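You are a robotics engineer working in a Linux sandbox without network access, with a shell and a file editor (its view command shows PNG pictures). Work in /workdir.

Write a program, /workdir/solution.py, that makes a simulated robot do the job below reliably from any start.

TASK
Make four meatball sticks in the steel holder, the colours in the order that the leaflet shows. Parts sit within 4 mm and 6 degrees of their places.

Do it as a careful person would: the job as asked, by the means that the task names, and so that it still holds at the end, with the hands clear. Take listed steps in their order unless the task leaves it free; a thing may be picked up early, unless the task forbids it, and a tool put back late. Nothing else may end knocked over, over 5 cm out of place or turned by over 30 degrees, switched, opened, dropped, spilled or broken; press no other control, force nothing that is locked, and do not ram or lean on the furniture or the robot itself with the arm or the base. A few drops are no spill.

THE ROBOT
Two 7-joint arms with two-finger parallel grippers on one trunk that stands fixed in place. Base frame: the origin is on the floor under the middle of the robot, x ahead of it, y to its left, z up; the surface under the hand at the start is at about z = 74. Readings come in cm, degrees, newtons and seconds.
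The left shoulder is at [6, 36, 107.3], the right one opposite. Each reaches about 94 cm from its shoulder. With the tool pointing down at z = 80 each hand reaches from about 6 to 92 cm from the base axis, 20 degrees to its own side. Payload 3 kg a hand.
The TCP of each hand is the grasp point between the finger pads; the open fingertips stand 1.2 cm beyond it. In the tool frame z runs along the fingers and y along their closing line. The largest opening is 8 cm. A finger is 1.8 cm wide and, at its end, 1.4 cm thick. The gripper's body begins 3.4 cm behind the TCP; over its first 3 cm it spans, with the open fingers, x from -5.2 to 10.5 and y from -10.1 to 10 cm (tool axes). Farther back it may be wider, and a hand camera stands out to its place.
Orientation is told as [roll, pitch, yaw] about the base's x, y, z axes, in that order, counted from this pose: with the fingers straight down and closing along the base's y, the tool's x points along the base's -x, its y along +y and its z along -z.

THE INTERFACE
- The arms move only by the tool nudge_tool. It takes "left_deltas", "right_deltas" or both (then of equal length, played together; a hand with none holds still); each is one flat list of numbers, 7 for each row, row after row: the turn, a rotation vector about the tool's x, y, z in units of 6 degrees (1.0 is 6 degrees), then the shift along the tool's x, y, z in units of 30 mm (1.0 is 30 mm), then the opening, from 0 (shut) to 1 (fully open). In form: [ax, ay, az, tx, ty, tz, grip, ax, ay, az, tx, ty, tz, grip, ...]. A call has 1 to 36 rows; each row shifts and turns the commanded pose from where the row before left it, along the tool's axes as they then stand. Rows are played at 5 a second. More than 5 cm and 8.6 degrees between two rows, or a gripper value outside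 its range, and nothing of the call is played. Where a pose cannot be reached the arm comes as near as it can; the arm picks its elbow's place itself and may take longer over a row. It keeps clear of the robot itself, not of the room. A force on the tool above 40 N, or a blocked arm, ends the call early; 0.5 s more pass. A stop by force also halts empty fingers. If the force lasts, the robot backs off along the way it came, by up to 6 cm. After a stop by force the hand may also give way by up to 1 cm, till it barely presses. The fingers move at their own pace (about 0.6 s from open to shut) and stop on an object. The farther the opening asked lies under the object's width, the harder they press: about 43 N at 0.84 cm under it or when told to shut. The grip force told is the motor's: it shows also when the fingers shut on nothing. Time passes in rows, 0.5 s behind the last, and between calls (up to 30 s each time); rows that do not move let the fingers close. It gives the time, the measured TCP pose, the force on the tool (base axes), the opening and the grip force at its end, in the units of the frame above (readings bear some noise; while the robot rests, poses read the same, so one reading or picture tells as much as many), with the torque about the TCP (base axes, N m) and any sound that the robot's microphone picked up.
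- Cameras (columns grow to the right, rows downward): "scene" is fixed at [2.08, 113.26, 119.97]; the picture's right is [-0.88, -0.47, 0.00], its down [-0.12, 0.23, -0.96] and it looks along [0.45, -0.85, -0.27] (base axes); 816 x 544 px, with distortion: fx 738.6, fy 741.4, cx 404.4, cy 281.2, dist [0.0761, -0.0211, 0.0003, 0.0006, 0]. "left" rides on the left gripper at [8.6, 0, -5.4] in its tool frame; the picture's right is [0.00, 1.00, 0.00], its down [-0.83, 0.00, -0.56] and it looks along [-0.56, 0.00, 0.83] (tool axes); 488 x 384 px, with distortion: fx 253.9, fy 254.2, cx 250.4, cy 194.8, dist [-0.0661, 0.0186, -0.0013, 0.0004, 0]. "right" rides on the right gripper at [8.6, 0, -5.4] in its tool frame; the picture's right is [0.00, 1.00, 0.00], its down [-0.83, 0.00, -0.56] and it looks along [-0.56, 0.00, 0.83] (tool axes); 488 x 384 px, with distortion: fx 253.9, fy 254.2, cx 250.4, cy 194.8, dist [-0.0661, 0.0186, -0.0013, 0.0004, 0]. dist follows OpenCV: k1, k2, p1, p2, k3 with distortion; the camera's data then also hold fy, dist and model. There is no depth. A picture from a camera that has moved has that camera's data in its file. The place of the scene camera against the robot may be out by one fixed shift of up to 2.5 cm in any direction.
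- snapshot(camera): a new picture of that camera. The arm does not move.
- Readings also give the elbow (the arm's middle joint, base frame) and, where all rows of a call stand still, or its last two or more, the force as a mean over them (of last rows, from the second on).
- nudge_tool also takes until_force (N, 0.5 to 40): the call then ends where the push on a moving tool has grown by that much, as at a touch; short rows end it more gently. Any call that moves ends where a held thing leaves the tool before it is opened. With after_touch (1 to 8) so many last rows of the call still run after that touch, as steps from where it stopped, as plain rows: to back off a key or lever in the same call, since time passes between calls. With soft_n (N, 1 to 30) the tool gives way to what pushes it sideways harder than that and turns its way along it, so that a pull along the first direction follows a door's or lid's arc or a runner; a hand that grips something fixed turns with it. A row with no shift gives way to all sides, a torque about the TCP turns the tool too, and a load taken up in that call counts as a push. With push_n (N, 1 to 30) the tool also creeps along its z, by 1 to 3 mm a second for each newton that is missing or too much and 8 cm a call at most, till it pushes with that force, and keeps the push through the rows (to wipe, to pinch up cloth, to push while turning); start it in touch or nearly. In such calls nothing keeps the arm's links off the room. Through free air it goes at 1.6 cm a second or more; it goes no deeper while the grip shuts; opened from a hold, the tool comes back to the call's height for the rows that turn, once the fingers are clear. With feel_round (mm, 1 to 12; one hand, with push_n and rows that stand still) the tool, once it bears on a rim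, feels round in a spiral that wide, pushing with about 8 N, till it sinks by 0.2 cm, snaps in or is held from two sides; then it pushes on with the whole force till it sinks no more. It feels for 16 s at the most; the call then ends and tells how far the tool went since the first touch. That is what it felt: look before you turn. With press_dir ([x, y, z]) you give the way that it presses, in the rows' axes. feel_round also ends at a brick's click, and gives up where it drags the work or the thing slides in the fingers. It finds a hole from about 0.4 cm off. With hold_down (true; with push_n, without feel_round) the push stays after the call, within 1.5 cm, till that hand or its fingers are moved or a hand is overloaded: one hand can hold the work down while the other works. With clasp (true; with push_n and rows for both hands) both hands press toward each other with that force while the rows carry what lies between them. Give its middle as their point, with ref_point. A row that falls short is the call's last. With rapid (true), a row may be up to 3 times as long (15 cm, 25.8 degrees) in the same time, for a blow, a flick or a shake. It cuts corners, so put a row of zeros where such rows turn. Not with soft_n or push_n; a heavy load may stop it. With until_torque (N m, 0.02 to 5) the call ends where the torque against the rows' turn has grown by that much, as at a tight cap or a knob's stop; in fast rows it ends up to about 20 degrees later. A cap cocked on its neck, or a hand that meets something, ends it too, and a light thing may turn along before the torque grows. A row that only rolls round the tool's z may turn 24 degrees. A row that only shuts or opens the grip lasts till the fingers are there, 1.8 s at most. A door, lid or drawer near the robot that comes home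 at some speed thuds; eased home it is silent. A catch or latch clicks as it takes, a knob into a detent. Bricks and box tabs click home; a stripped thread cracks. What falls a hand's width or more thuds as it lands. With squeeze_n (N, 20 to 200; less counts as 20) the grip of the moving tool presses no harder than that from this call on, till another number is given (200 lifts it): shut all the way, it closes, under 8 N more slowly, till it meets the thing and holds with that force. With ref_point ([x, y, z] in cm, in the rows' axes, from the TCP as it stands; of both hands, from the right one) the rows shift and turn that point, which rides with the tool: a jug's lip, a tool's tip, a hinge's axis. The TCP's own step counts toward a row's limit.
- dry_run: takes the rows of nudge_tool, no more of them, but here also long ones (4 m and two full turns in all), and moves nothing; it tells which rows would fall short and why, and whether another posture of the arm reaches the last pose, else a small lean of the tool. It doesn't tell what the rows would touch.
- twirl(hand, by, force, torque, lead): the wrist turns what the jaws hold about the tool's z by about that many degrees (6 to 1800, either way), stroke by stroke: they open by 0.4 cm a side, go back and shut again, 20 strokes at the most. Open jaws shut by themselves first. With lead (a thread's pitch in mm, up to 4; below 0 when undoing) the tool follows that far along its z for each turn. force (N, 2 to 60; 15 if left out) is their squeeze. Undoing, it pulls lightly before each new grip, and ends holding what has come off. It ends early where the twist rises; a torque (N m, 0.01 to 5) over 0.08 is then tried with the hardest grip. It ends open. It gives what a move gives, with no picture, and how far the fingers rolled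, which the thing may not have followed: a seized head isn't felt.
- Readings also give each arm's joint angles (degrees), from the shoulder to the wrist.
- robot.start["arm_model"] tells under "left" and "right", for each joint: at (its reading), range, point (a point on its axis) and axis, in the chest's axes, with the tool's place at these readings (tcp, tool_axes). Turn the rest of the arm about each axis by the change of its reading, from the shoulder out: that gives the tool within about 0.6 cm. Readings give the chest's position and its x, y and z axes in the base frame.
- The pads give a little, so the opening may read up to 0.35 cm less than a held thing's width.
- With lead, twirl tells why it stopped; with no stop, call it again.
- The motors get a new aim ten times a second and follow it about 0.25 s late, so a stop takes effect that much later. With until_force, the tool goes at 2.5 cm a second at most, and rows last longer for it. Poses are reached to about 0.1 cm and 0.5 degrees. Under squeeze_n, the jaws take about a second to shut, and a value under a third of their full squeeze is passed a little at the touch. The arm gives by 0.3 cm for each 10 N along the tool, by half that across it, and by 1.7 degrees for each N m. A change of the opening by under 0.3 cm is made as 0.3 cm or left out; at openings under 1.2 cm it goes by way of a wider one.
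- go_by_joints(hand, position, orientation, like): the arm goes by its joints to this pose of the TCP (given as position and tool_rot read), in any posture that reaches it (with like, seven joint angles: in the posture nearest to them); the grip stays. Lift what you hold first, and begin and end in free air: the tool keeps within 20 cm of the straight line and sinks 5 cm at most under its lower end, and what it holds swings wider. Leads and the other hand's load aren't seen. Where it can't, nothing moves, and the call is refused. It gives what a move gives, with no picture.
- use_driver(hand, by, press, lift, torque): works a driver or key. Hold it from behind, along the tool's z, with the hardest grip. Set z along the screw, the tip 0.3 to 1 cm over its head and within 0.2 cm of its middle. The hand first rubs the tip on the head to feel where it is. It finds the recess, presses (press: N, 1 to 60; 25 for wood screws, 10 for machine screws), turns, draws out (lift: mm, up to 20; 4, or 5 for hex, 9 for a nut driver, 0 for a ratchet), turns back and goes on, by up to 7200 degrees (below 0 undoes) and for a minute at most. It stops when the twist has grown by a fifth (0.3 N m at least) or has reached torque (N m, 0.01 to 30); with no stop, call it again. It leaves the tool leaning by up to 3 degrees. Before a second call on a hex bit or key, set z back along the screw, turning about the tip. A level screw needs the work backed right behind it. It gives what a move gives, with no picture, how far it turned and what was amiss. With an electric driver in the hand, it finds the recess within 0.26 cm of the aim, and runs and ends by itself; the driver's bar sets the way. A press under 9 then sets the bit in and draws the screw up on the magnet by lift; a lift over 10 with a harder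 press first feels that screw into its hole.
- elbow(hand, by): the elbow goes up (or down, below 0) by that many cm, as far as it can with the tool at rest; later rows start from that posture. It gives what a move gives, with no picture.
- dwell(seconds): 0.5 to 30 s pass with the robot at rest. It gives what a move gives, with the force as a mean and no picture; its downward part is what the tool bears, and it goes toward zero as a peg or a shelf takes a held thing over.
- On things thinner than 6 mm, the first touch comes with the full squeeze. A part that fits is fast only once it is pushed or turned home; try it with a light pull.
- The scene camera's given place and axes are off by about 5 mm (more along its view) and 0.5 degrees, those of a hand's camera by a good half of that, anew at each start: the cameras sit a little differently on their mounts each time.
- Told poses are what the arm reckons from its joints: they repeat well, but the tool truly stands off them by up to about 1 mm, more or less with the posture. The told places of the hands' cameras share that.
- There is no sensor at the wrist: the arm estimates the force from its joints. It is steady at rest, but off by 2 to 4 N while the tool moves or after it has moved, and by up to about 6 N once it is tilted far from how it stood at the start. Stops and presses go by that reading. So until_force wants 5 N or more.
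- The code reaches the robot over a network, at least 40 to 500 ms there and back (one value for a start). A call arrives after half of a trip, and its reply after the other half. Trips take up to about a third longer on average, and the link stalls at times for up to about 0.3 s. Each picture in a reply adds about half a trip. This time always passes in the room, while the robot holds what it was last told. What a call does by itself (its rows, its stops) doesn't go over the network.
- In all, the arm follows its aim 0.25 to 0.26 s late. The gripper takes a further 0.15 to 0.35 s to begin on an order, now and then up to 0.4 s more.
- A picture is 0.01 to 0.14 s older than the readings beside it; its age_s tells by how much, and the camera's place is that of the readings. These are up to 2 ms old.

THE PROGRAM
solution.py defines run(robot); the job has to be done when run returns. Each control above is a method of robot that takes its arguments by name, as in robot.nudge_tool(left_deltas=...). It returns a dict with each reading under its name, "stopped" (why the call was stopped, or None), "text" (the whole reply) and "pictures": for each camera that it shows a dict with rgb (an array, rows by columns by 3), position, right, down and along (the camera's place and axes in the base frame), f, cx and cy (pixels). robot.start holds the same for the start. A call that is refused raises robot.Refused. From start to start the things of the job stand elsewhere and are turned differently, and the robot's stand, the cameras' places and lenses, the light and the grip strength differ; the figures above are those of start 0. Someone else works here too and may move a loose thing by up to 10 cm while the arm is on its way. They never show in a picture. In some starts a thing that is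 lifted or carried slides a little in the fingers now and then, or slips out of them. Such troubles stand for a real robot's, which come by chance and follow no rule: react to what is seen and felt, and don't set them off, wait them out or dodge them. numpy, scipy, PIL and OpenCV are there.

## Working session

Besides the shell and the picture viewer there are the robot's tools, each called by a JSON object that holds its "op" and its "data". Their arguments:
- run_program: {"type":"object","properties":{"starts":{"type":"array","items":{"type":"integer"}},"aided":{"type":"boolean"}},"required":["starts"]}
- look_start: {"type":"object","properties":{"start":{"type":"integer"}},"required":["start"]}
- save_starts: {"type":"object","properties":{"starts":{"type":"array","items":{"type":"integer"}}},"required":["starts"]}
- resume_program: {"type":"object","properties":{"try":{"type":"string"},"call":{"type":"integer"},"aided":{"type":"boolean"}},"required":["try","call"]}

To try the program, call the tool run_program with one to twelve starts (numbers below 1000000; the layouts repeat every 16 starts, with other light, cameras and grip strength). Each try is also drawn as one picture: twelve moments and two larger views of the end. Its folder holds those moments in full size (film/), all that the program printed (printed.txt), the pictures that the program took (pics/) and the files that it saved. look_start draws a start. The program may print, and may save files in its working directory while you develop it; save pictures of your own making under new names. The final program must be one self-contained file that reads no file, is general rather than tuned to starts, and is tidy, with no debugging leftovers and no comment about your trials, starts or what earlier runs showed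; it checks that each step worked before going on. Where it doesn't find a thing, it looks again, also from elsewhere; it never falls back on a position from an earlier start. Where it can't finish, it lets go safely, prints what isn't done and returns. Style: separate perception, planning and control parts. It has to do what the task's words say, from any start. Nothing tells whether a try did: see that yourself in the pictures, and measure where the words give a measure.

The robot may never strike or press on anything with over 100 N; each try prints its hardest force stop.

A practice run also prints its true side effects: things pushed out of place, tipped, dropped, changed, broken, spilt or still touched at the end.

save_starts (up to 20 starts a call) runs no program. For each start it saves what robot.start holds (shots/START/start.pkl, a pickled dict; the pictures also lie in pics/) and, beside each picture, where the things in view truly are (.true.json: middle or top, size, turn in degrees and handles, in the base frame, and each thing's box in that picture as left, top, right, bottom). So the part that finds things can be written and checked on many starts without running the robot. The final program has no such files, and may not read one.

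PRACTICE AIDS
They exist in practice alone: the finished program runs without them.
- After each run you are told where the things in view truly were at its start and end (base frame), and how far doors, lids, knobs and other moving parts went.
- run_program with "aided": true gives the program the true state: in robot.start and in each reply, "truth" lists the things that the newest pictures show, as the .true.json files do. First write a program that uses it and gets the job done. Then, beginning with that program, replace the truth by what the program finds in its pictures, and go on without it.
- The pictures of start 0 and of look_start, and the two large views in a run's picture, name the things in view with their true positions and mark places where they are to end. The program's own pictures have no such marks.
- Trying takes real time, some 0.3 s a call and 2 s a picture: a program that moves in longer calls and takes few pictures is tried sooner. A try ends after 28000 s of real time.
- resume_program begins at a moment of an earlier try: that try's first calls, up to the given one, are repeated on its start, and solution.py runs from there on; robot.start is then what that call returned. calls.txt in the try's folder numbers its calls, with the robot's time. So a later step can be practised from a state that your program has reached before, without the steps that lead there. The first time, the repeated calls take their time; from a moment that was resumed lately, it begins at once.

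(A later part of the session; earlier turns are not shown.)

```bash
cd /workdir; mkdir -p dev; cat > dev/base.py <<'EOF'
import numpy as np, cv2, pickle, time
from scipy.spatial.transform import Rotation as Rot
R0 = np.diag([-1., 1., -1.])
def rpy(r, p, y): return Rot.from_euler('xyz', [r, p, y], degrees=True).as_matrix() @ R0
def to_rpy(R): return Rot.from_matrix(R @ R0).as_euler('xyz', degrees=True)
class Arm:
    def __init__(s, robot, side):
        s.robot, s.side = robot, side
        s.read(robot.start); s.p, s.R = s.mp.copy(), s.mR.copy(); s.g = s.w/8
    def read(s, r):
        s.r = r
        s.mp = np.array(r[s.side+'_position'], float); s.mR = rpy(*r[s.side+'_tool_rot']); s.w = r[s.side+'_width']
        s.f = np.array(r[s.side+'_wrist_force'])
    def rows(s, p, R, g, step=3.0, turn=7.0, n=None):
        rv = Rot.from_matrix(s.R.T @ R).as_rotvec(degrees=True)
        d = np.array(p) - s.p
        n = n or max(1, int(np.ceil(max(np.linalg.norm(d)/step, np.linalg.norm(rv)/turn))))
        out = []
        Rc = s.R
        for i in range(n):
            out.append(list(rv/n/6) + list(Rc.T @ d/n/3) + [g])
            Rc = Rc @ Rot.from_rotvec(rv/n, degrees=True).as_matrix()
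        s.p, s.R, s.g = np.array(p, float), R, g
        return out
    def go(s, p=None, R=None, g=None, step=3.0, turn=7.0, n=None, hold=0, **kw):
        rows = s.rows(s.p if p is None else p, s.R if R is None else R, min(1, s.g if g is None else g), step, turn, n)
        rows += [[0]*6+[s.g]]*hold
        for i in range(0, len(rows), 36):
            t = time.time()
            r = s.robot.nudge_tool(**{s.side+'_deltas': [float(v) for row in rows[i:i+36] for v in row]}, **kw)
            s.read(r)
            print(s.side, 't=%.1f'%r['time'], 'cmd', s.p.round(2), to_rpy(s.R).round(1), 'got', s.mp, r[s.side+'_tool_rot'], 'w', s.w, 'gf', r[s.side+'_grip_force'], 'F', s.f, 'stop', r['stopped'], list(r['pictures']), 'real %.1f'%(time.time()-t))
            if r['stopped']:
                print(r['text']); s.p, s.R = s.mp.copy(), s.mR.copy(); break
        return r
EOF
cat dev/base.py > solution.py; cat >> solution.py <<'EOF'
def run(robot):
    L = Arm(robot, 'left'); Rr = Arm(robot, 'right')
    print(robot.start.keys(), dir(robot))
    r = Rr.go([50,-35,102]); print(r['text']); print(r.keys())
    log=[]
    def snap(tag):
        t=time.time(); r = robot.snapshot(camera='left'); log.append((tag,r)); print(tag, list(r['pictures']), time.time()-t)
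        return r
    L.go([62,3,98], rpy(0,0,0)); r=snap('a'); print(r['text'])
    L.go([66,9,84], rpy(0,0,0)); snap('b')
    L.go([66,9,81], rpy(0,0,0), g=0); snap('c')
    L.go([70,3,92], rpy(0,20,0), g=1); snap('d')
    L.go([72,3,93], rpy(0,0,0)); snap('e')
    L.go([68,0,98], rpy(0,-25,0)); snap('f')
    L.go([66,3,97], rpy(0,0,90)); snap('g')
    L.go([66,3,97], rpy(0,0,-90)); snap('h')
    L.go([67.2,27.8,97], rpy(0,0,0)); snap('i')
    L.go([67.2,27.8,82], rpy(0,0,0)); snap('j')
    L.go([67.2,27.8,76.3], rpy(0,0,0)); snap('k')
    L.go(g=0.25, hold=4, squeeze_n=20); snap('l')
    L.go([67.2,27.8,82], rpy(0,0,0)); snap('m')
    L.go([67.2,27.8,76.35], rpy(0,0,0));
    L.go(g=0.6, hold=3)
    L.go([67.2,27.8,97], rpy(0,0,0));
    pickle.dump(log, open('log.pkl','wb'))
EOF
```

```text
(no output)
```

{"op": "run_program", "data": {"starts": [0], "aided": true}}

```text
start 0: the program ran to its end; ended at 38 s after 30 calls; force stops 1, the hardest at 40 N; side effects: none; picture: runs/003_start0/film.png
truly, at the start (base frame, cm): bamboo stick middle [76.9, 9.3, 81.9], turned -90.0 degrees; bamboo stick middle [76.9, 3.3, 81.9], turned -90.0 degrees; bamboo stick middle [76.5, -2.7, 81.9], turned -90.0 degrees; bamboo stick middle [76.4, -9.2, 81.9], turned -90.0 degrees; pierced black meatball middle [61.7, -27.5, 76.1], turned -90.0 degrees; pierced fish ball middle [74.0, -23.7, 76.1], turned -54.0 degrees; pierced prawn ball middle [67.2, 17.7, 76.1], turned -48.0 degrees; pierced black meatball middle [52.6, 26.3, 75.2], turned -97.0 degrees; pierced fish ball middle [85.3, 32.1, 75.2], turned -165.0 degrees; pierced prawn ball middle [67.2, 27.8, 76.1], turned 69.0 degrees; pierced black meatball middle [58.9, -21.2, 76.1], turned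 116.0 degrees; pierced prawn ball middle [85.2, -32.2, 75.2], turned 106.0 degrees; pierced prawn ball middle [46.5, 12.0, 75.2], turned 32.0 degrees; pierced black meatball middle [79.2, -22.3, 76.1], turned 108.0 degrees; pierced fish ball middle [71.9, 37.0, 75.2], turned -72.0 degrees; pierced fish ball middle [64.2, -35.8, 75.2], turned 38.0 degrees
truly, at the end (base frame, cm): bamboo stick middle [76.9, 9.3, 81.9], turned -90.0 degrees; bamboo stick middle [77.0, 3.3, 81.9], turned -90.0 degrees; bamboo stick middle [76.5, -2.7, 81.9], turned -90.0 degrees; bamboo stick middle [76.4, -9.2, 81.9], turned -90.0 degrees; pierced black meatball middle [61.7, -27.5, 76.1], turned -90.0 degrees; pierced fish ball middle [74.0, -23.7, 76.1], turned -54.0 degrees; pierced prawn ball middle [67.2, 17.7, 76.1], turned -48.0 degrees; pierced black meatball middle [52.6, 26.3, 75.2], turned -97.0 degrees; pierced fish ball middle [85.3, 32.1, 75.2], turned -165.0 degrees; pierced prawn ball middle [67.3, 27.6, 76.1], turned 68.0 degrees; pierced black meatball middle [58.9, -21.2, 76.1], turned 116.0 degrees; pierced prawn ball middle [85.2, -32.2, 75.2], turned 106.0 degrees; pierced prawn ball middle [46.5, 12.0, 75.2], turned 32.0 degrees; pierced black meatball middle [79.2, -22.3, 76.1], turned 108.0 degrees; pierced fish ball middle [71.9, 37.0, 75.2], turned -72.0 degrees; pierced fish ball middle [64.2, -35.8, 75.2], turned 38.0 degrees
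0. -90.] got [66.03  2.99 96.98] [0.2, 0.1, -89.9] w 7.97 gf 0.1 F [-0.3 -0.4 -0.2] stop None [] real 2.4
h ['left'] 1.0074853897094727
left t=24.1 cmd [67.2 27.8 97. ] [0. 0. 0.] got [67.1  27.79 97.01] [-0.2, -0.3, 0.1] w 7.97 gf 0.0 F [-0.9 -2.1 -0.4] stop None [] real 1.3
i ['left'] 0.5087015628814697
left t=25.8 cmd [67.2 27.8 82. ] [0. 0. 0.] got [67.16 27.76 82.02] [-0.1, -0.2, -0.1] w 7.97 gf 0.0 F [-0.4 -0.8  1.3] stop None [] real 0.7
j ['left'] 0.513887882232666
left t=27.1 cmd [67.2 27.8 76.3] [0. 0. 0.] got [67.1  27.71 76.44] [0.0, 0.0, 0.0] w 7.95 gf 0.0 F [-0.3 -1.2  1.2] stop stopped in row 2 (left hand): the force on the tool passed its limit at 40 N (the readings are from after the stop); the commanded pose is now the measured one [] real 0.7
time: 27.1
left_position: [67.1, 27.71, 76.44]
left_tool_rot: [0.0, 0.0, 0.0]
left_wrist_force: [-0.3, -1.2, 1.2]
left_ft_torque: [0.09, 0.01, 0.06]
left_width: 7.95
left_grip_force: 0.0
left_joint angles: [5.0, 39.8, 2.7, 110.3, -3.4, 30.0, 10.0]
left_elbow: [32.41, 33.31, 126.3]
right_position: [49.96, -35.02, 102.0]
right_tool_rot: [0.0, 0.0, 0.0]
right_wrist_force: [1.1, 0.9, -0.1]
right_ft_torque: [-0.09, 0.23, -0.14]
right_width: 8.0
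right_grip_force: 0.1
right_joint angles: [4.1, -14.8, -2.8, 143.0, -0.9, 51.8, 1.9]
right_elbow: [5.9, -36.42, 140.01]
left joints allow a turn about the tool's z of: [250.0, -140.0]
chest position: [0.0, 0.02, 107.3]
chest axes: [[1.0, 0.0, -0.0001], [0.0, 1.0, 0.0], [0.0001, 0.0, 1.0]]
stops so far: 1, the hardest at 40 N
stopped in row 2 (left hand): the force on the tool passed its limit at 40 N (the readings are from after the stop); the commanded pose is now the measured one
k ['left'] 0.8420202732086182
left t=32.0 cmd [67.1  27.71 76.44] [0. 0. 0.] got [67.09 27.75 76.44] [0.0, 0.0, 0.0] w 2.44 gf 19.7 F [-0.4 -0.7  0.7] stop None [] real 3.0
l ['left'] 0.5333154201507568
left t=33.1 cmd [67.2 27.8 82. ] [0. 0. 0.] got [67.15 27.79 81.98] [0.0, 0.1, 0.0] w 2.44 gf 19.5 F [0.3 0.7 0. ] stop None [] real 0.8
m ['left'] 0.7455675601959229
left t=34.1 cmd [67.2  27.8  76.35] [0. 0. 0.] got [67.23 27.82 76.53] [0.0, -0.1, 0.0] w 2.41 gf 19.7 F [-2.4 -0.6  7. ] stop None [] real 0.8
left t=35.9 cmd [67.2  27.8  76.35] [0. 0. 0.] got [67.22 27.83 76.4 ] [0.0, -0.1, 0.0] w 4.81 gf 0.1 F [-0.8 -0.7  0.9] stop None [] real 1.3
left t=37.9 cmd [67.2 27.8 97. ] [0. 0. 0.] got [67.22 27.85 96.99] [0.0, -0.1, 0.0] w 4.81 gf 0.0 F [-0.9 -0.2 -0.3] stop None [] real 0.8
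```

```bash
cd /workdir; ls runs/003_start0 runs/003_start0/pics | head -70; head -c 5000 runs/003_start0/printed.txt; cat runs/003_start0/calls.txt | head -5
```

```text
runs/003_start0:
calls.txt
film
film.png
log.pkl
pics
printed.txt
solution.py

runs/003_start0/pics:
000_left.json
000_left.png
000_right.json
000_right.png
000_scene.json
000_scene.png
003_left.json
003_left.png
006_left.json
006_left.png
008_left.json
008_left.png
010_left.json
010_left.png
012_left.json
012_left.png
015_left.json
015_left.png
017_left.json
017_left.png
020_left.json
020_left.png
022_left.json
022_left.png
024_left.json
024_left.png
027_left.json
027_left.png
029_left.json
029_left.png
032_left.json
032_left.png
dict_keys(['stopped', 'text', 'time', 'left_position', 'left_tool_rot', 'left_wrist_force', 'left_ft_torque', 'left_width', 'left_grip_force', 'left_joint angles', 'left_elbow', 'right_position', 'right_tool_rot', 'right_wrist_force', 'right_ft_torque', 'right_width', 'right_grip_force', 'right_joint angles', 'right_elbow', 'chest position', 'chest axes', 'truth', 'pictures', 'arm_model']) ['Refused', '__class__', '__delattr__', '__dict__', '__dir__', '__doc__', '__eq__', '__firstlineno__', '__format__', '__ge__', '__getattr__', '__getattribute__', '__getstate__', '__gt__', '__hash__', '__init__', '__init_subclass__', '__le__', '__lt__', '__module__', '__ne__', '__new__', '__reduce__', '__reduce_ex__', '__repr__', '__setattr__', '__sizeof__', '__static_attributes__', '__str__', '__subclasshook__', '__weakref__', '_answer', '_n', 'start']
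right t=1.6 cmd [ 50. -35. 102.] [0. 0. 0.] got [ 49.95 -34.98 102.02] [0.1, -0.1, 0.1] w 8.0 gf 0.1 F [ 0.1  0.8 -0.3] stop None [] real 0.6
time: 1.6
left_position: [57.99, 23.89, 100.99]
left_tool_rot: [0.0, 0.0, 0.0]
left_wrist_force: [-1.1, 0.2, 0.0]
left_ft_torque: [0.02, -0.15, 0.03]
left_width: 8.0
left_grip_force: 0.0
left_joint angles: [7.4, 1.6, 5.7, 126.1, -0.2, 52.3, 13.3]
left_elbow: [14.9, 34.0, 138.71]
right_position: [49.95, -34.98, 102.02]
right_tool_rot: [0.1, -0.1, 0.1]
right_wrist_force: [0.1, 0.8, -0.3]
right_ft_torque: [0.01, 0.02, 0.02]
right_width: 8.0
right_grip_force: 0.1
right_joint angles: [4.2, -14.9, -2.8, 143.1, -0.7, 51.8, 1.8]
right_elbow: [5.9, -36.42, 140.01]
right joints allow a turn about the tool's z of: [120.0, -220.0]
chest position: [-0.01, 0.03, 107.3]
chest axes: [[1.0, 0.0, 0.0], [0.0, 1.0, -0.0001], [0.0, 0.0001, 1.0]]
dict_keys(['stopped', 'text', 'time', 'left_position', 'left_tool_rot', 'left_wrist_force', 'left_ft_torque', 'left_width', 'left_grip_force', 'left_joint angles', 'left_elbow', 'right_position', 'right_tool_rot', 'right_wrist_force', 'right_ft_torque', 'right_width', 'right_grip_force', 'right_joint angles', 'right_elbow', "right joints allow a turn about the tool's z of", 'chest position', 'chest axes', 'truth', 'pictures'])
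left t=3.7 cmd [62.  3. 98.] [0. 0. 0.] got [61.97  2.99 98.02] [0.1, 0.1, 0.1] w 8.0 gf 0.0 F [ 0.2  1.2 -0.5] stop None [] real 0.8
a ['left'] 0.5699284076690674
taken
left t=5.6 cmd [66.  9. 84.] [0. 0. 0.] got [66.02  9.04 84.03] [-0.1, 0.0, 0.0] w 8.0 gf 0.0 F [-0.2  0.   1.1] stop None [] real 0.8
b ['left'] 0.9415693283081055
left t=6.9 cmd [66.  9. 81.] [0. 0. 0.] got [66.    8.97 81.01] [0.0, 0.2, 0.1] w 0.0 gf 32.8 F [-1.2 -0.2  0.5] stop None [] real 0.6
c ['left'] 0.5519223213195801
left t=8.6 cmd [70.  3. 92.] [ 0. 20.  0.] got [69.99  3.05 92.  ] [-0.2, 19.7, -0.1] w 7.97 gf 0.0 F [-0.8 -0.4 -0.7] stop None [] real 0.6
d ['left'] 0.5555360317230225
left t=9.8 cmd [72.  3. 93.] [0. 0. 0.] got [72.02  2.99 93.03] [-0.1, 0.2, 0.0] w 7.97 gf 0.2 F [-1.6  0.  -0.1] stop None [] real 0.5
e ['left'] 0.5659160614013672
left t=11.3 cmd [68.  0. 98.] [  0. -25.   0.] got [6.799e+01 7.000e-02 9.803e+01] [-0.1, -25.2, -0.1] w 7.97 gf 0.1 F [-0.5 -0.1  0.9] stop None [] real 0.6
f ['left'] 0.9244589805603027
left t=14.8 cmd [66.  3. 97.] [ 0.  0. 90.] got [65.99  3.01 97.03] [0.1, 0.0, 90.0] w 7.97 gf 0.2 F [-0.9 -1.4 -0.7] stop None [] real 1.4
g ['left'] 0.6889030933380127
left t=20.8 cmd [66.  3. 97.] [  0.   0. -90.] got [66.03  2.99 96.98] [0.2, 0.1, -89.9] w 7.97 gf 0.1 F [-0.3 -0.4 -0.2] stop None [] real 2.4
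h ['left'] 1.0074853897094727
left t=24.1 cmd [67.2 27.8 97. ] [0. 0. 0.] got [67.1  27.79 97.01] [-0.2, -0.3, 0.1] w 7.97 gf 0.0 F [-0.9 -2.1 -0.4] stop None [] real 1.3
i ['left'] 0.5087015628814697
left t=25.8 cmd [67.2 27.8 82. ] [0. 0. 0.] got [67.16 27.76 82.02] [-0.1, -0.2, -0.1] w 7.97 gf 0.0 F [-0.4 -0.8  1.3] stop None [] real 0.7
j ['left'] 0.513887882232666
left t=27.1 cmd [67.2 27.8 76.3] [0. 0. 0.] got [67.1  27.71 76.44] [0.0, 0.0, 0.0] w 7.95 gf 0.0 F [-0.3 -1.2  1.2] stop stopped in row 2 (left hand): the force on the tool passed its limit at 40 N (the readings are from after the stop); the commanded pose is now the measured one [] real 0.7
time: 27.1
left_position: [67.1, 27.71, 76.44]
left_tool_rot: [0.0, 0.0, 0.0]
left_wrist_force: [-0.3, -1.2, 1.2]
left_ft_torque: [0.09, 0.01, 0.06]
left_width: 7.95
left_grip_force: 0.0
left_joint angles: [5.0, 39.8, 2.7, 110.3, -3.4, 30.0, 10.0]
left_elbow: [32.41, 33.31, 126.3]
right_position: [49.96, -35.02, 102.0]
right_tool_rot: [0.0, 0.0, 0.0]
right_wrist_force: [1.1, 0.9, -0.1]
right_ft_torque: [-0.09, 0.23, -0.14]
right_width: 8.0
right_grip_force: 0.1
right_joint angles: [4.1, -14.8, -2.8, 143.0, -0.9, 51.8, 1.9]
right_elbow: [5.9, -36.42, 140.01]
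left joints allow a turn about the tool's z of: [250.0, -140.0]
chest position: [0.0, 0.02, 107.3]
chest axes: [[1.0, 0.0, -0.0001], [0.0, 1.0, 0.0], [0.0001, 0.0, 1.0]]
stops so far: 1, the hardest at 40 N
stopped in row 2 (left hand): the force on the tool passed its lim1 1.6 s nudge_tool
2 3.7 s nudge_tool
3 3.8 s snapshot
4 5.6 s nudge_tool
5 5.6 s snapshot
```

```bash
cd /workdir; cat > dev/mont.py <<'EOF'
import sys, cv2, numpy as np
def mont(ims, out, cols=3, scale=1.0, labels=None):
    ims=[cv2.imread(i) if isinstance(i,str) else i for i in ims]
    ims=[cv2.resize(i,None,fx=scale,fy=scale,interpolation=cv2.INTER_CUBIC if scale>1 else cv2.INTER_AREA) for i in ims]
    h=max(i.shape[0] for i in ims); w=max(i.shape[1] for i in ims)
    rows=(len(ims)+cols-1)//cols
    W=np.zeros((rows*h,cols*w,3),np.uint8)
    for k,i in enumerate(ims):
        i=i.copy()
        if i.ndim==2: i=cv2.cvtColor(i,cv2.COLOR_GRAY2BGR)
        if labels: cv2.putText(i,str(labels[k]),(3,14),cv2.FONT_HERSHEY_SIMPLEX,0.45,(0,255,255),1)
        W[k//cols*h:k//cols*h+i.shape[0],k%cols*w:k%cols*w+i.shape[1]]=i
    cv2.imwrite(out,W)
if __name__=='__main__':
    mont(sys.argv[4:],sys.argv[1],int(sys.argv[2]),float(sys.argv[3]),[a.split('/')[-1] for a in sys.argv[4:]])
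EOF
cd runs/003_start0/pics; python3 /workdir/dev/mont.py /workdir/v/m.png 3 1.3 003_left.png 006_left.png 008_left.png 010_left.png 012_left.png 015_left.png;  python3 /workdir/dev/mont.py /workdir/v/m2.png 3 1.3 017_left.png 020_left.png 024_left.png 027_left.png 029_left.png 032_left.png
```

```text
(no output)
```

View /workdir/v/m.png

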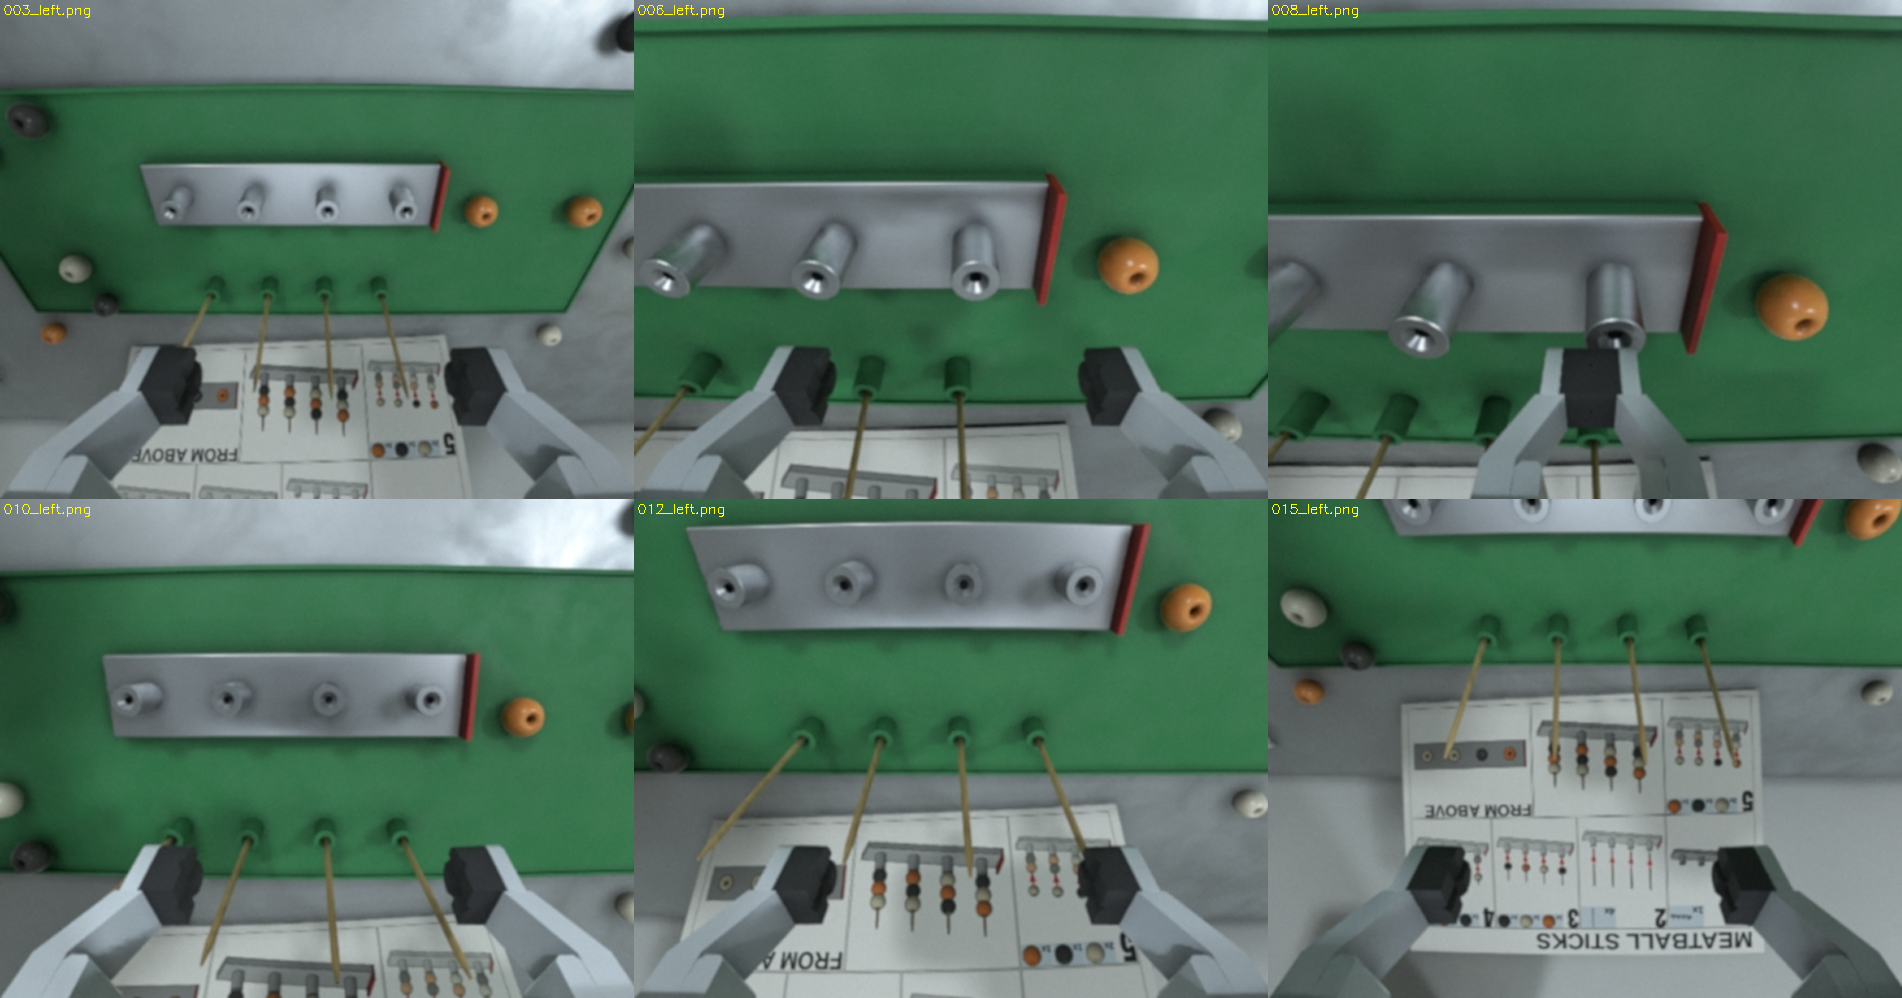

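View /workdir/v/m2.png

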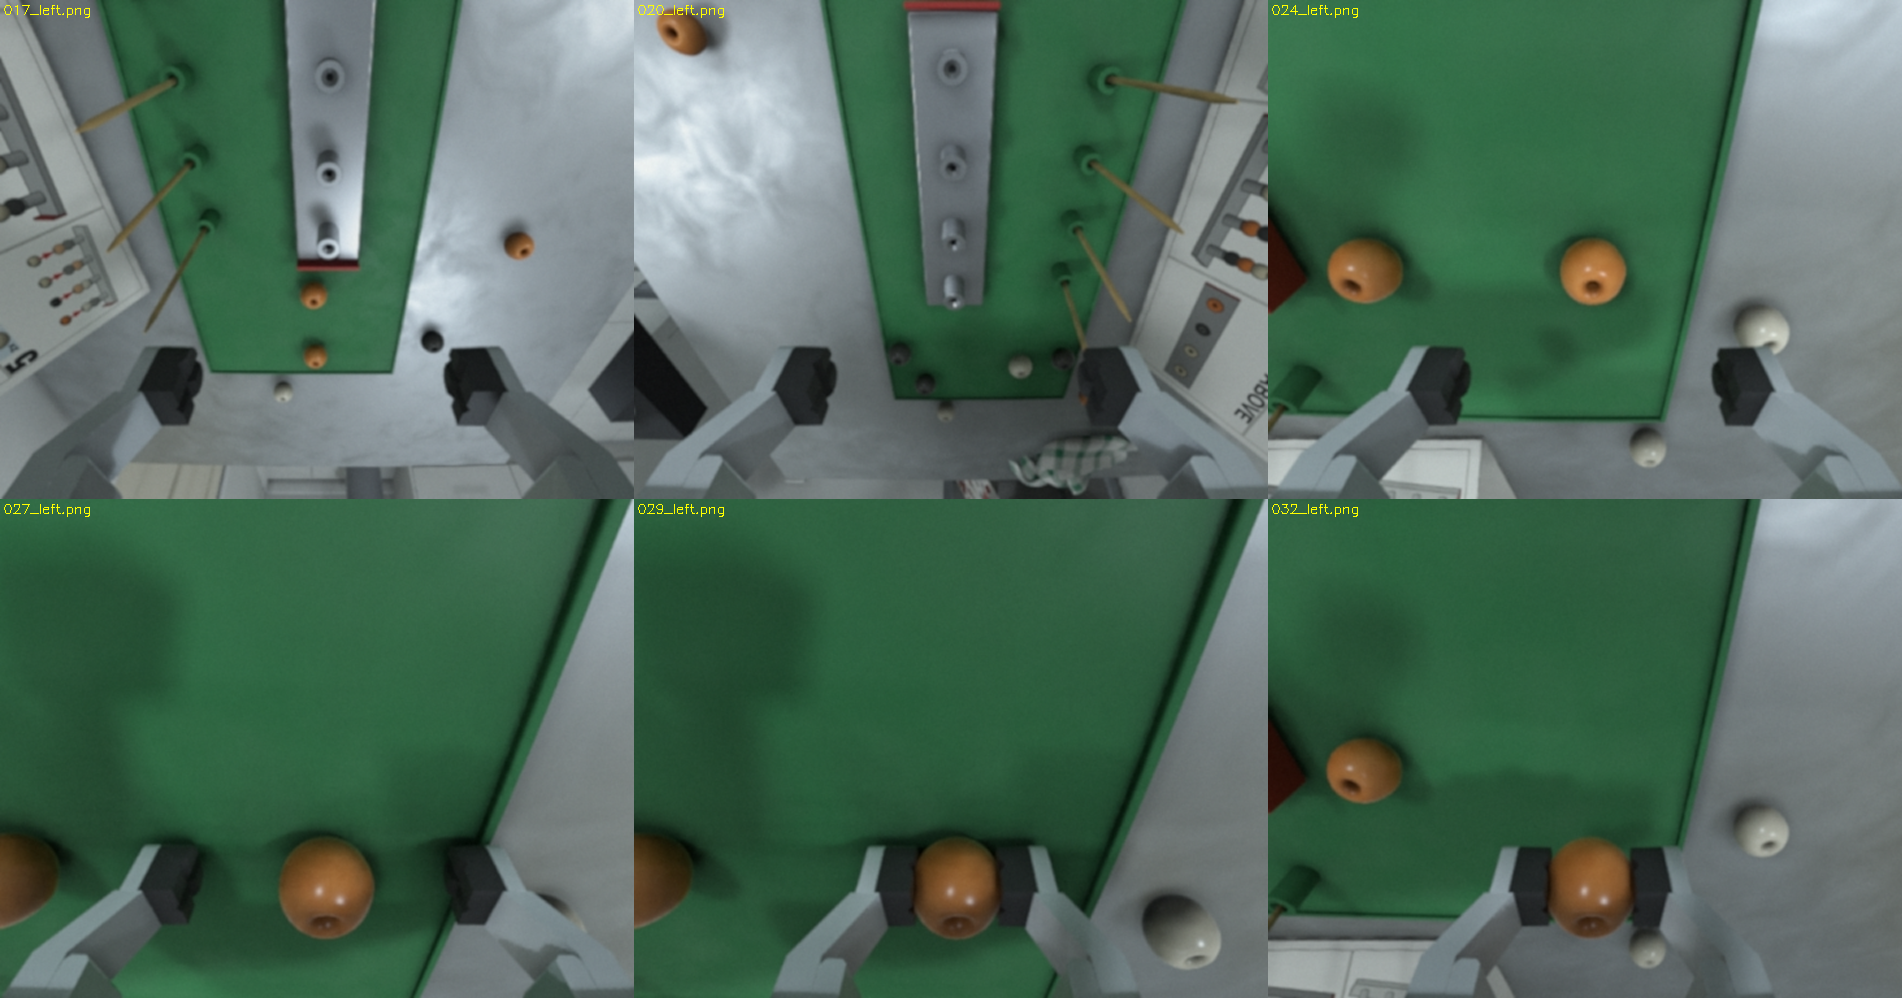

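```bash
cd /workdir; cat > dev/cam.py <<'EOF'
import numpy as np, cv2, json
class Cam:
    def __init__(s, d):
        s.d=d; s.c=np.array(d['position'],float); s.R=np.array([d['right'],d['down'],d['along']],float).T
        s.K=np.array([[d['f'],0,d['cx']],[0,d['fy'],d['cy']],[0,0,1.]]); s.dist=np.array(d['dist'],float); s.rgb=d.get('rgb')
    def proj(s,P):
        P=np.atleast_2d(P); q=(P-s.c)@s.R; x,y=q[:,0]/q[:,2],q[:,1]/q[:,2]; k1,k2,p1,p2,k3=s.dist
        r=x*x+y*y; g=1+k1*r+k2*r*r+k3*r**3
        return np.stack([s.K[0,0]*(x*g+2*p1*x*y+p2*(r+2*x*x))+s.K[0,2], s.K[1,1]*(y*g+p1*(r+2*y*y)+2*p2*x*y)+s.K[1,2]],1)
    def ray(s,uv):
        uv=np.atleast_2d(uv).astype(float); n=cv2.undistortPointsIter(uv[:,None],s.K,s.dist,None,None,(3,30,1e-9))[:,0]
        d=np.c_[n,np.ones(len(n))]@s.R.T; return d/np.linalg.norm(d,axis=1,keepdims=True)
    def onz(s,uv,z):
        d=s.ray(uv); return s.c+d*((z-s.c[2])/d[:,2])[:,None]
    def top(s,z,x0,x1,y0,y1,res):
        X,Y=np.meshgrid(np.arange(x1,x0,-res),np.arange(y1,y0,-res),indexing='ij')
        uv=s.proj(np.stack([X.ravel(),Y.ravel(),np.full(X.size,z)],1)).astype(np.float32)
        return cv2.remap(s.rgb,uv[:,0].reshape(X.shape),uv[:,1].reshape(X.shape),cv2.INTER_CUBIC)
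def load(path):
    d=json.load(open(path+'.json')); d['rgb']=cv2.imread(path+'.png')[...,::-1].copy(); return Cam(d)
def tri(obs):
    A=np.zeros((3,3)); b=np.zeros(3)
    for c,uv in obs:
        d=c.ray(uv)[0]; M=np.eye(3)-np.outer(d,d); A+=M; b+=M@c.c
    P=np.linalg.solve(A,b); return P,[ (c.proj(P)[0]-uv).round(1) for c,uv in obs]
EOF
cat > dev/t1.py <<'EOF'
import sys; sys.path.insert(0,'/workdir/dev')
from cam import *; from mont import mont
from scipy.optimize import least_squares
from scipy.spatial.transform import Rotation as Rot
P='/workdir/runs/003_start0/pics/%03d_left'
C={i:load(P%i) for i in [3,6,8,10,12,15,17,20,24,27,29,32]}
def px(k,x,y): return np.array([(x-634*(k%3)+.5)/1.3-.5,(y-499*(k//3)+.5)/1.3-.5])
for name,obs in dict(s1=[(3,px(0,406,211)),(6,px(1,975,280)),(10,px(3,430,700)),(12,px(4,1084,585)),(17,px(0,328,247)),(20,px(1,952,68))],
  s2=[(3,px(0,327,210)),(6,px(1,815,279)),(8,px(2,1418,336)),(10,px(3,328,699)),(12,px(4,963,584)),(17,px(0,328,174)),(20,px(1,952,166))],
  s4=[(3,px(0,173,211)),(10,px(3,128,699)),(12,px(4,726,587))],
  c1=[(3,px(0,139,164)),(10,px(3,103,656)),(12,px(4,687,527))],
  c2=[(3,px(0,160,226)),(10,px(3,114,737)),(12,px(4,722,630))],
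  c3=[(3,px(0,440,163)),(10,px(3,467,654)),(6,px(1,1048,182))],
  red1=[(6,px(1,1066,194)),(8,px(2,1727,234))],
  st1=[(3,px(0,381,293)),(10,px(3,402,838)),(12,px(4,1037,738)),(20,px(1,1110,80))],
  tip2=[(10,px(3,337,984)),(12,px(4,970,877)),(20,px(1,1183,233)),(17,px(0,108,251))],
  leafL=[(3,px(0,444,335)),(12,px(4,1116,804)),(15,px(5,1758,690))],
  leafR=[(12,px(4,713,819)),(15,px(5,1401,702))],
  ).items():
    print(name,*tri([(C[i],uv) for i,uv in obs]))
mont([C[i].rgb[y:y+110,x:x+150,::-1] for i,x,y in [(6,190,150),(8,50,180),(12,200,20),(27,175,240),(29,175,240),(24,180,160)]],'/workdir/v/m.png',3,4)
EOF
python3 dev/t1.py
```

```text
s1 [65.74580161  9.66493594 78.99771689] [array([ 0.2, -0.1]), array([ 0.7, -1. ]), array([1. , 0.4]), array([0.2, 0.8]), array([ 1.4, -0.3]), array([1.5, 1.7])]
s2 [65.70237934  3.1740989  79.052122  ] [array([0.6, 0.4]), array([ 1. , -0.5]), array([ 2.1, -0.9]), array([0.7, 0.6]), array([ 0.9, -0. ]), array([ 2.3, -0.6]), array([1.5, 2.7])]
s4 [65.57389843 -9.59589938 79.33746919] [array([-0.3,  0.3]), array([-0.3,  0.3]), array([ 0.9, -0.7])]
c1 [ 62.76670672 -13.26138274  75.70082753] [array([ 0.5, -0.2]), array([-0.1,  0.2]), array([-0.6, -0.1])]
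c2 [ 68.5233147  -12.69892174  76.60923899] [array([-0.5,  0.3]), array([ 0.3, -0.5]), array([0.6, 0.3])]
c3 [62.73778904 12.81765293 76.09695077] [array([0.4, 0.7]), array([-0.8, -0.2]), array([ 0.5, -0.8])]
red1 [62.69404553 13.16376116 77.54906998] [array([-0.1,  0.1]), array([ 0.1, -0.1])]
st1 [76.81999648  8.97855143 76.54972529] [array([0.1, 0.1]), array([-0.2,  0.6]), array([ 0.1, -0.5]), array([-0.2, -0.1])]
tip2 [77.13900613  3.49238566 88.81225021] [array([ 0.2, -0.4]), array([ 0.8, -0.2]), array([1.1, 1.1]), array([ 0.6, -0.6])]
leafL [85.18323983 18.03851797 75.1681184 ] [array([0.2, 0.4]), array([-0.4, -0.2]), array([ 0.2, -0.3])]
leafR [ 88.37899169 -23.42849001  74.26469545] [array([ 0.3, -0.4]), array([-0.2,  0.3])]
```

View /workdir/v/m.png

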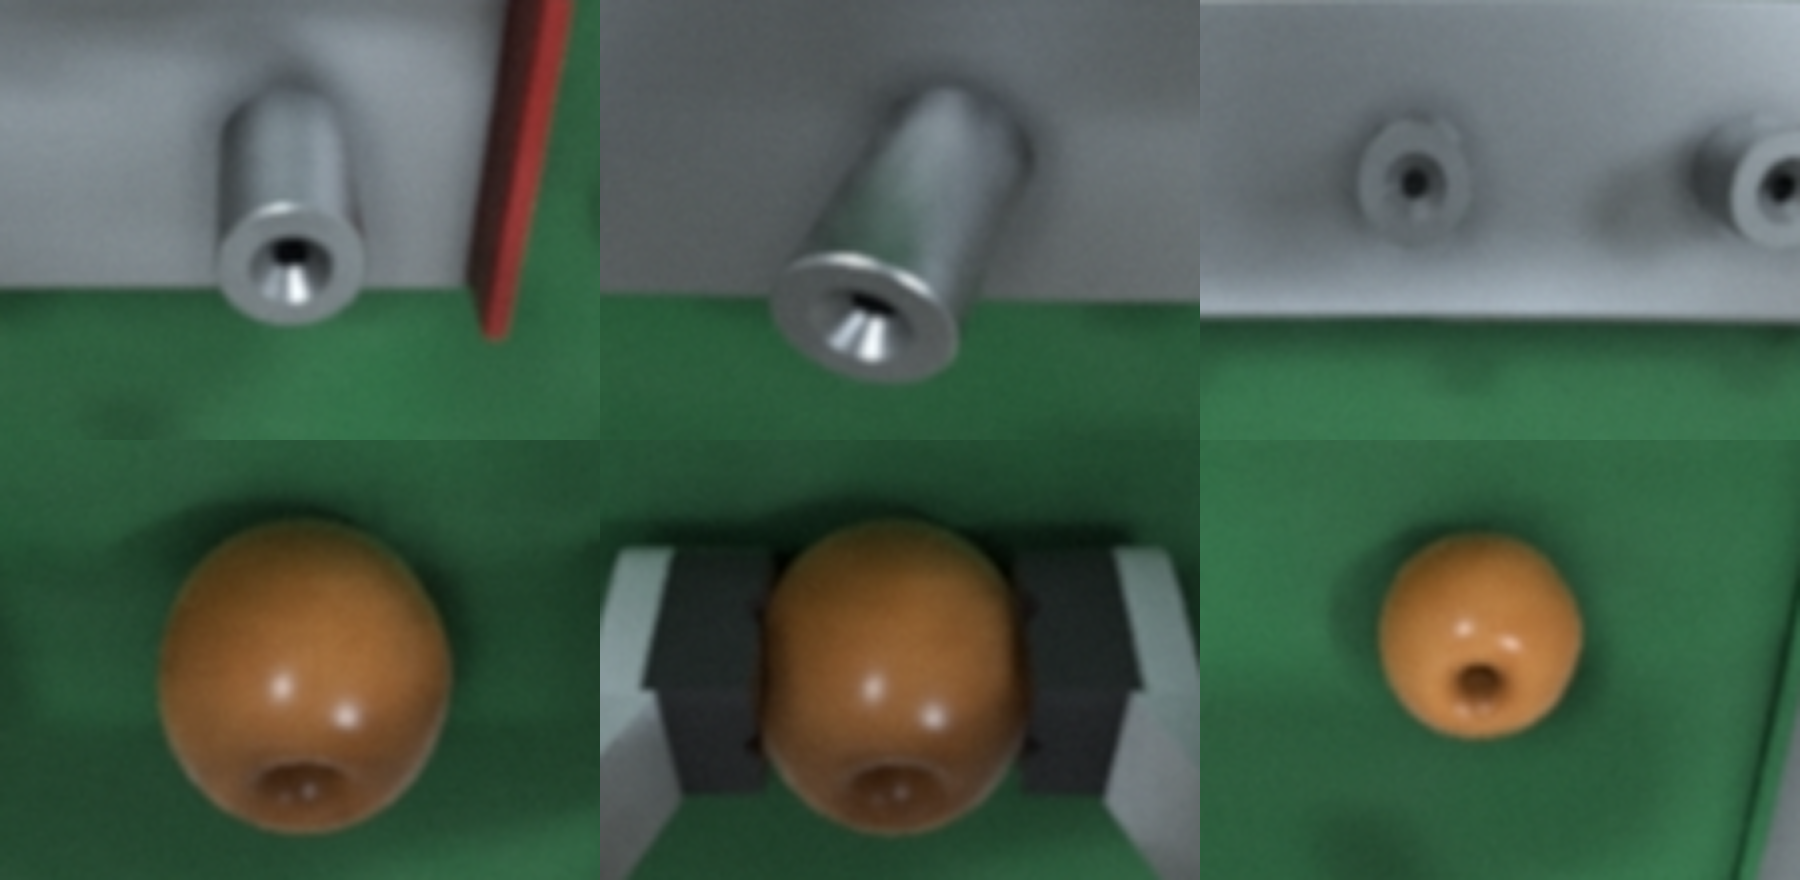

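```bash
cd /workdir; cat dev/base.py > solution.py; cat >> solution.py <<'EOF'
def run(robot):
    L = Arm(robot, 'left'); Rr = Arm(robot, 'right')
    def snap(tag, cam='left', near=None):
        r = robot.snapshot(camera=cam)
        print('SNAP', tag, cam, [(t['name'][8:13], t['centre'], t['tilt'], t['yaw']) for t in r['truth'] if near is not None and np.hypot(*(np.array(t['centre'][:2])-near))<2.5])
        return r
    Rr.go([62,-35,102])
    Rr.go([66,-22,92], rpy(0,0,90)@Rot.from_euler('y',0,degrees=True).as_matrix())
    S=[np.array([65.7,9.75]),np.array([65.7,3.25])]
    for k,(y,s) in enumerate(zip([9.5,3.5],S)):
        L.go([77.1,y,94], rpy(0,0,0), g=0.4); snap('above')
        L.go([77.1,y,87.4]); snap('at', near=(77,y))
        L.go(g=0, hold=6, squeeze_n=20); snap('shut', near=(77,y))
        L.go([77.1,y,93.5], step=1.5); snap('lifted', near=(77,y)); snap('lifted','right')
        L.go([s[0]+0.4,s[1],93.5]); snap('over', near=s); snap('over','right')
        L.go([s[0]+0.4,s[1],90.5], step=0.5, until_force=7); snap('in', near=s)
        L.go([s[0]+0.2,s[1],86.5], step=0.5, until_force=7); snap('down', near=s); snap('down','right')
        L.go(g=0.3, hold=3); snap('open', near=s)
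        L.go(L.p+[0,0,8]); snap('up', near=s); snap('up','right')
    for b,s,off in [((67.2,27.8,76.3),S[0],0.0),((52.6,26.3,75.4),S[0],0.25),((46.5,12.0,75.4),S[1],-0.3)]:
        b=np.array(b)
        L.go([b[0],b[1],95], g=0.55)
        L.go(b+[0,0,2]); L.go(b, step=0.5, until_force=10)
        L.go(g=0, hold=6, squeeze_n=20); snap('shut', near=b[:2])
        L.go([b[0],b[1],95])
        L.go([s[0]+off,s[1],95]); snap('over', near=s)
        L.go([s[0]+off,s[1],92]); snap('over', near=s); snap('over','right')
        L.go([s[0]+off,s[1],87.2], step=0.5, until_force=7); snap('on', near=s); snap('on','right')
        r=L.go(g=0.5, hold=3); print(r['text'].split('\n')[-2:]); snap('open', near=s); snap('open','right')
        L.go(L.p+[0,0,8]); snap('up', near=s)
EOF
```

```text
(no output)
```

{"op": "run_program", "data": {"starts": [0], "aided": true}}

```text
start 0: the program ran to its end; ended at 98 s after 103 calls; force stops 1, the hardest at 40 N; side effects: none; picture: runs/004_start0/film.png
truly, at the start (base frame, cm): bamboo stick middle [76.9, 9.3, 81.9], turned -90.0 degrees; bamboo stick middle [76.9, 3.3, 81.9], turned -90.0 degrees; bamboo stick middle [76.5, -2.7, 81.9], turned -90.0 degrees; bamboo stick middle [76.4, -9.2, 81.9], turned -90.0 degrees; pierced black meatball middle [61.7, -27.5, 76.1], turned -90.0 degrees; pierced fish ball middle [74.0, -23.7, 76.1], turned -54.0 degrees; pierced prawn ball middle [67.2, 17.7, 76.1], turned -48.0 degrees; pierced black meatball middle [52.6, 26.3, 75.2], turned -97.0 degrees; pierced fish ball middle [85.3, 32.1, 75.2], turned -165.0 degrees; pierced prawn ball middle [67.2, 27.8, 76.1], turned 69.0 degrees; pierced black meatball middle [58.9, -21.2, 76.1], turned 116.0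 degrees; pierced prawn ball middle [85.2, -32.2, 75.2], turned 106.0 degrees; pierced prawn ball middle [46.5, 12.0, 75.2], turned 32.0 degrees; pierced black meatball middle [79.2, -22.3, 76.1], turned 108.0 degrees; pierced fish ball middle [71.9, 37.0, 75.2], turned -72.0 degrees; pierced fish ball middle [64.2, -35.8, 75.2], turned 38.0 degrees
truly, at the end (base frame, cm): bamboo stick middle [65.5, 9.8, 83.3], turned -90.0 degrees; bamboo stick middle [65.5, 3.0, 83.3], turned -90.0 degrees; bamboo stick middle [76.5, -2.7, 81.9], turned -90.0 degrees; bamboo stick middle [76.4, -9.3, 81.9], turned -90.0 degrees; pierced black meatball middle [61.7, -27.5, 76.1], turned -90.0 degrees; pierced fish ball middle [74.0, -23.7, 76.1], turned -54.0 degrees; pierced prawn ball middle [67.2, 17.7, 76.1], turned -48.0 degrees; pierced black meatball middle [50.8, 33.3, 75.2], turned -96.0 degrees; pierced fish ball middle [85.3, 32.1, 75.2], turned -165.0 degrees; pierced prawn ball middle [65.6, 9.7, 80.5], turned 94.0 degrees; pierced black meatball middle [58.9, -21.2, 76.1], turned 116.0 degrees; pierced prawn ball middle [85.2, -32.2, 75.2], turned 106.0 degrees; pierced prawn ball middle [59.6, 5.9, 76.2], turned -102.0 degrees; pierced black meatball middle [79.2, -22.3, 76.1], turned 108.0 degrees; pierced fish ball middle [71.9, 37.0, 75.2], turned -72.0 degrees; pierced fish ball middle [64.2, -35.8, 75.2], turned 38.0 degrees
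.0 F [ 0.4  1.3 -0.8] stop None [] real 0.8
['chest axes: [[1.0, 0.0, 0.0], [0.0, 1.0, 0.0], [0.0, 0.0, 1.0]]', 'stops so far: 1, the hardest at 40 N']
SNAP open left [('tick', [65.5, 9.8, 83.3], 2, -90.0), ('prawn', [65.6, 9.7, 80.5], 0, 94.0)]
SNAP open right []
left t=78.1 cmd [65.9   9.78 99.52] [0.1 0.5 0. ] got [65.88  9.78 99.52] [0.1, 0.4, 0.0] w 4.0 gf 0.1 F [-0.7 -1.5 -1.2] stop None [] real 0.4
SNAP up left [('tick', [65.5, 9.8, 83.3], 2, -90.0), ('prawn', [65.6, 9.7, 80.5], 0, 94.0)]
left t=80.2 cmd [46.5 12.  95. ] [0.1 0.5 0. ] got [46.38 12.04 94.98] [0.1, 0.2, 0.0] w 4.41 gf 0.0 F [-0.4 -0.6 -0.4] stop None [] real 0.6
left t=82.0 cmd [46.5 12.  77.4] [0.1 0.5 0. ] got [46.48 12.07 77.42] [0.1, 0.4, 0.0] w 4.41 gf 0.1 F [-0.2 -0.7  0.7] stop None [] real 0.5
left t=83.3 cmd [46.5 12.  75.4] [0.1 0.5 0. ] got [46.41 12.05 75.38] [0.1, 0.4, 0.0] w 4.41 gf 0.0 F [-1.5 -0.2  0.3] stop None [] real 0.4
left t=86.5 cmd [46.5 12.  75.4] [0.1 0.5 0. ] got [46.38 12.05 75.41] [0.1, 0.5, 0.0] w 2.55 gf 20.4 F [-1.1  0.3  0.5] stop None [] real 1.6
SNAP shut left [('prawn', [46.5, 12.1, 75.3], 1, 31.0)]
left t=88.5 cmd [46.5 12.  95. ] [0.1 0.5 0. ] got [46.46 11.96 95.05] [0.2, 0.5, 0.0] w 2.55 gf 20.0 F [-1.1 -0.7 -0.6] stop None [] real 1.2
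left t=90.5 cmd [65.4   3.25 95.  ] [0.1 0.5 0. ] got [65.37  3.23 95.07] [0.1, 0.4, -0.1] w 2.55 gf 20.0 F [-1.   0.4 -1.5] stop None [] real 1.4
SNAP over left [('tick', [66.0, 3.2, 83.3], 3, -90.0), ('prawn', [65.5, 3.2, 94.9], 1, 31.0)]
left t=91.4 cmd [65.4   3.25 92.  ] [0.1 0.5 0. ] got [65.41  3.22 92.14] [0.1, 0.4, 0.0] w 2.55 gf 19.9 F [-1.2 -1.6  1.3] stop None [] real 0.5
SNAP over left [('tick', [66.0, 3.2, 83.3], 3, -90.0), ('prawn', [65.5, 3.2, 92.0], 1, 31.0)]
SNAP over right []
left t=94.1 cmd [65.4   3.25 87.2 ] [0.1 0.5 0. ] got [65.25  3.19 87.25] [0.1, 0.4, -0.1] w 2.55 gf 19.3 F [-5.  -0.8  2.4] stop None [] real 2.4
SNAP on left [('tick', [66.4, 3.4, 83.3], 7, -91.0), ('prawn', [65.3, 3.2, 87.1], 1, 31.0)]
SNAP on right []
left t=96.1 cmd [65.4   3.25 87.2 ] [0.1 0.5 0. ] got [65.32  3.24 87.23] [0.1, 0.4, -0.1] w 4.06 gf 0.0 F [-1.9 -1.4  0.3] stop None [] real 1.4
['heard: thud', 'stops so far: 1, the hardest at 40 N']
SNAP open left [('tick', [65.5, 3.0, 83.3], 3, -90.0)]
SNAP open right []
left t=97.4 cmd [65.4   3.25 95.2 ] [0.1 0.5 0. ] got [65.29  3.27 95.2 ] [0.2, 0.4, -0.1] w 4.06 gf 0.0 F [-0.8 -0.1 -1.2] stop None [] real 0.4
SNAP up left [('tick', [65.5, 3.0, 83.3], 3, -90.0)]
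```

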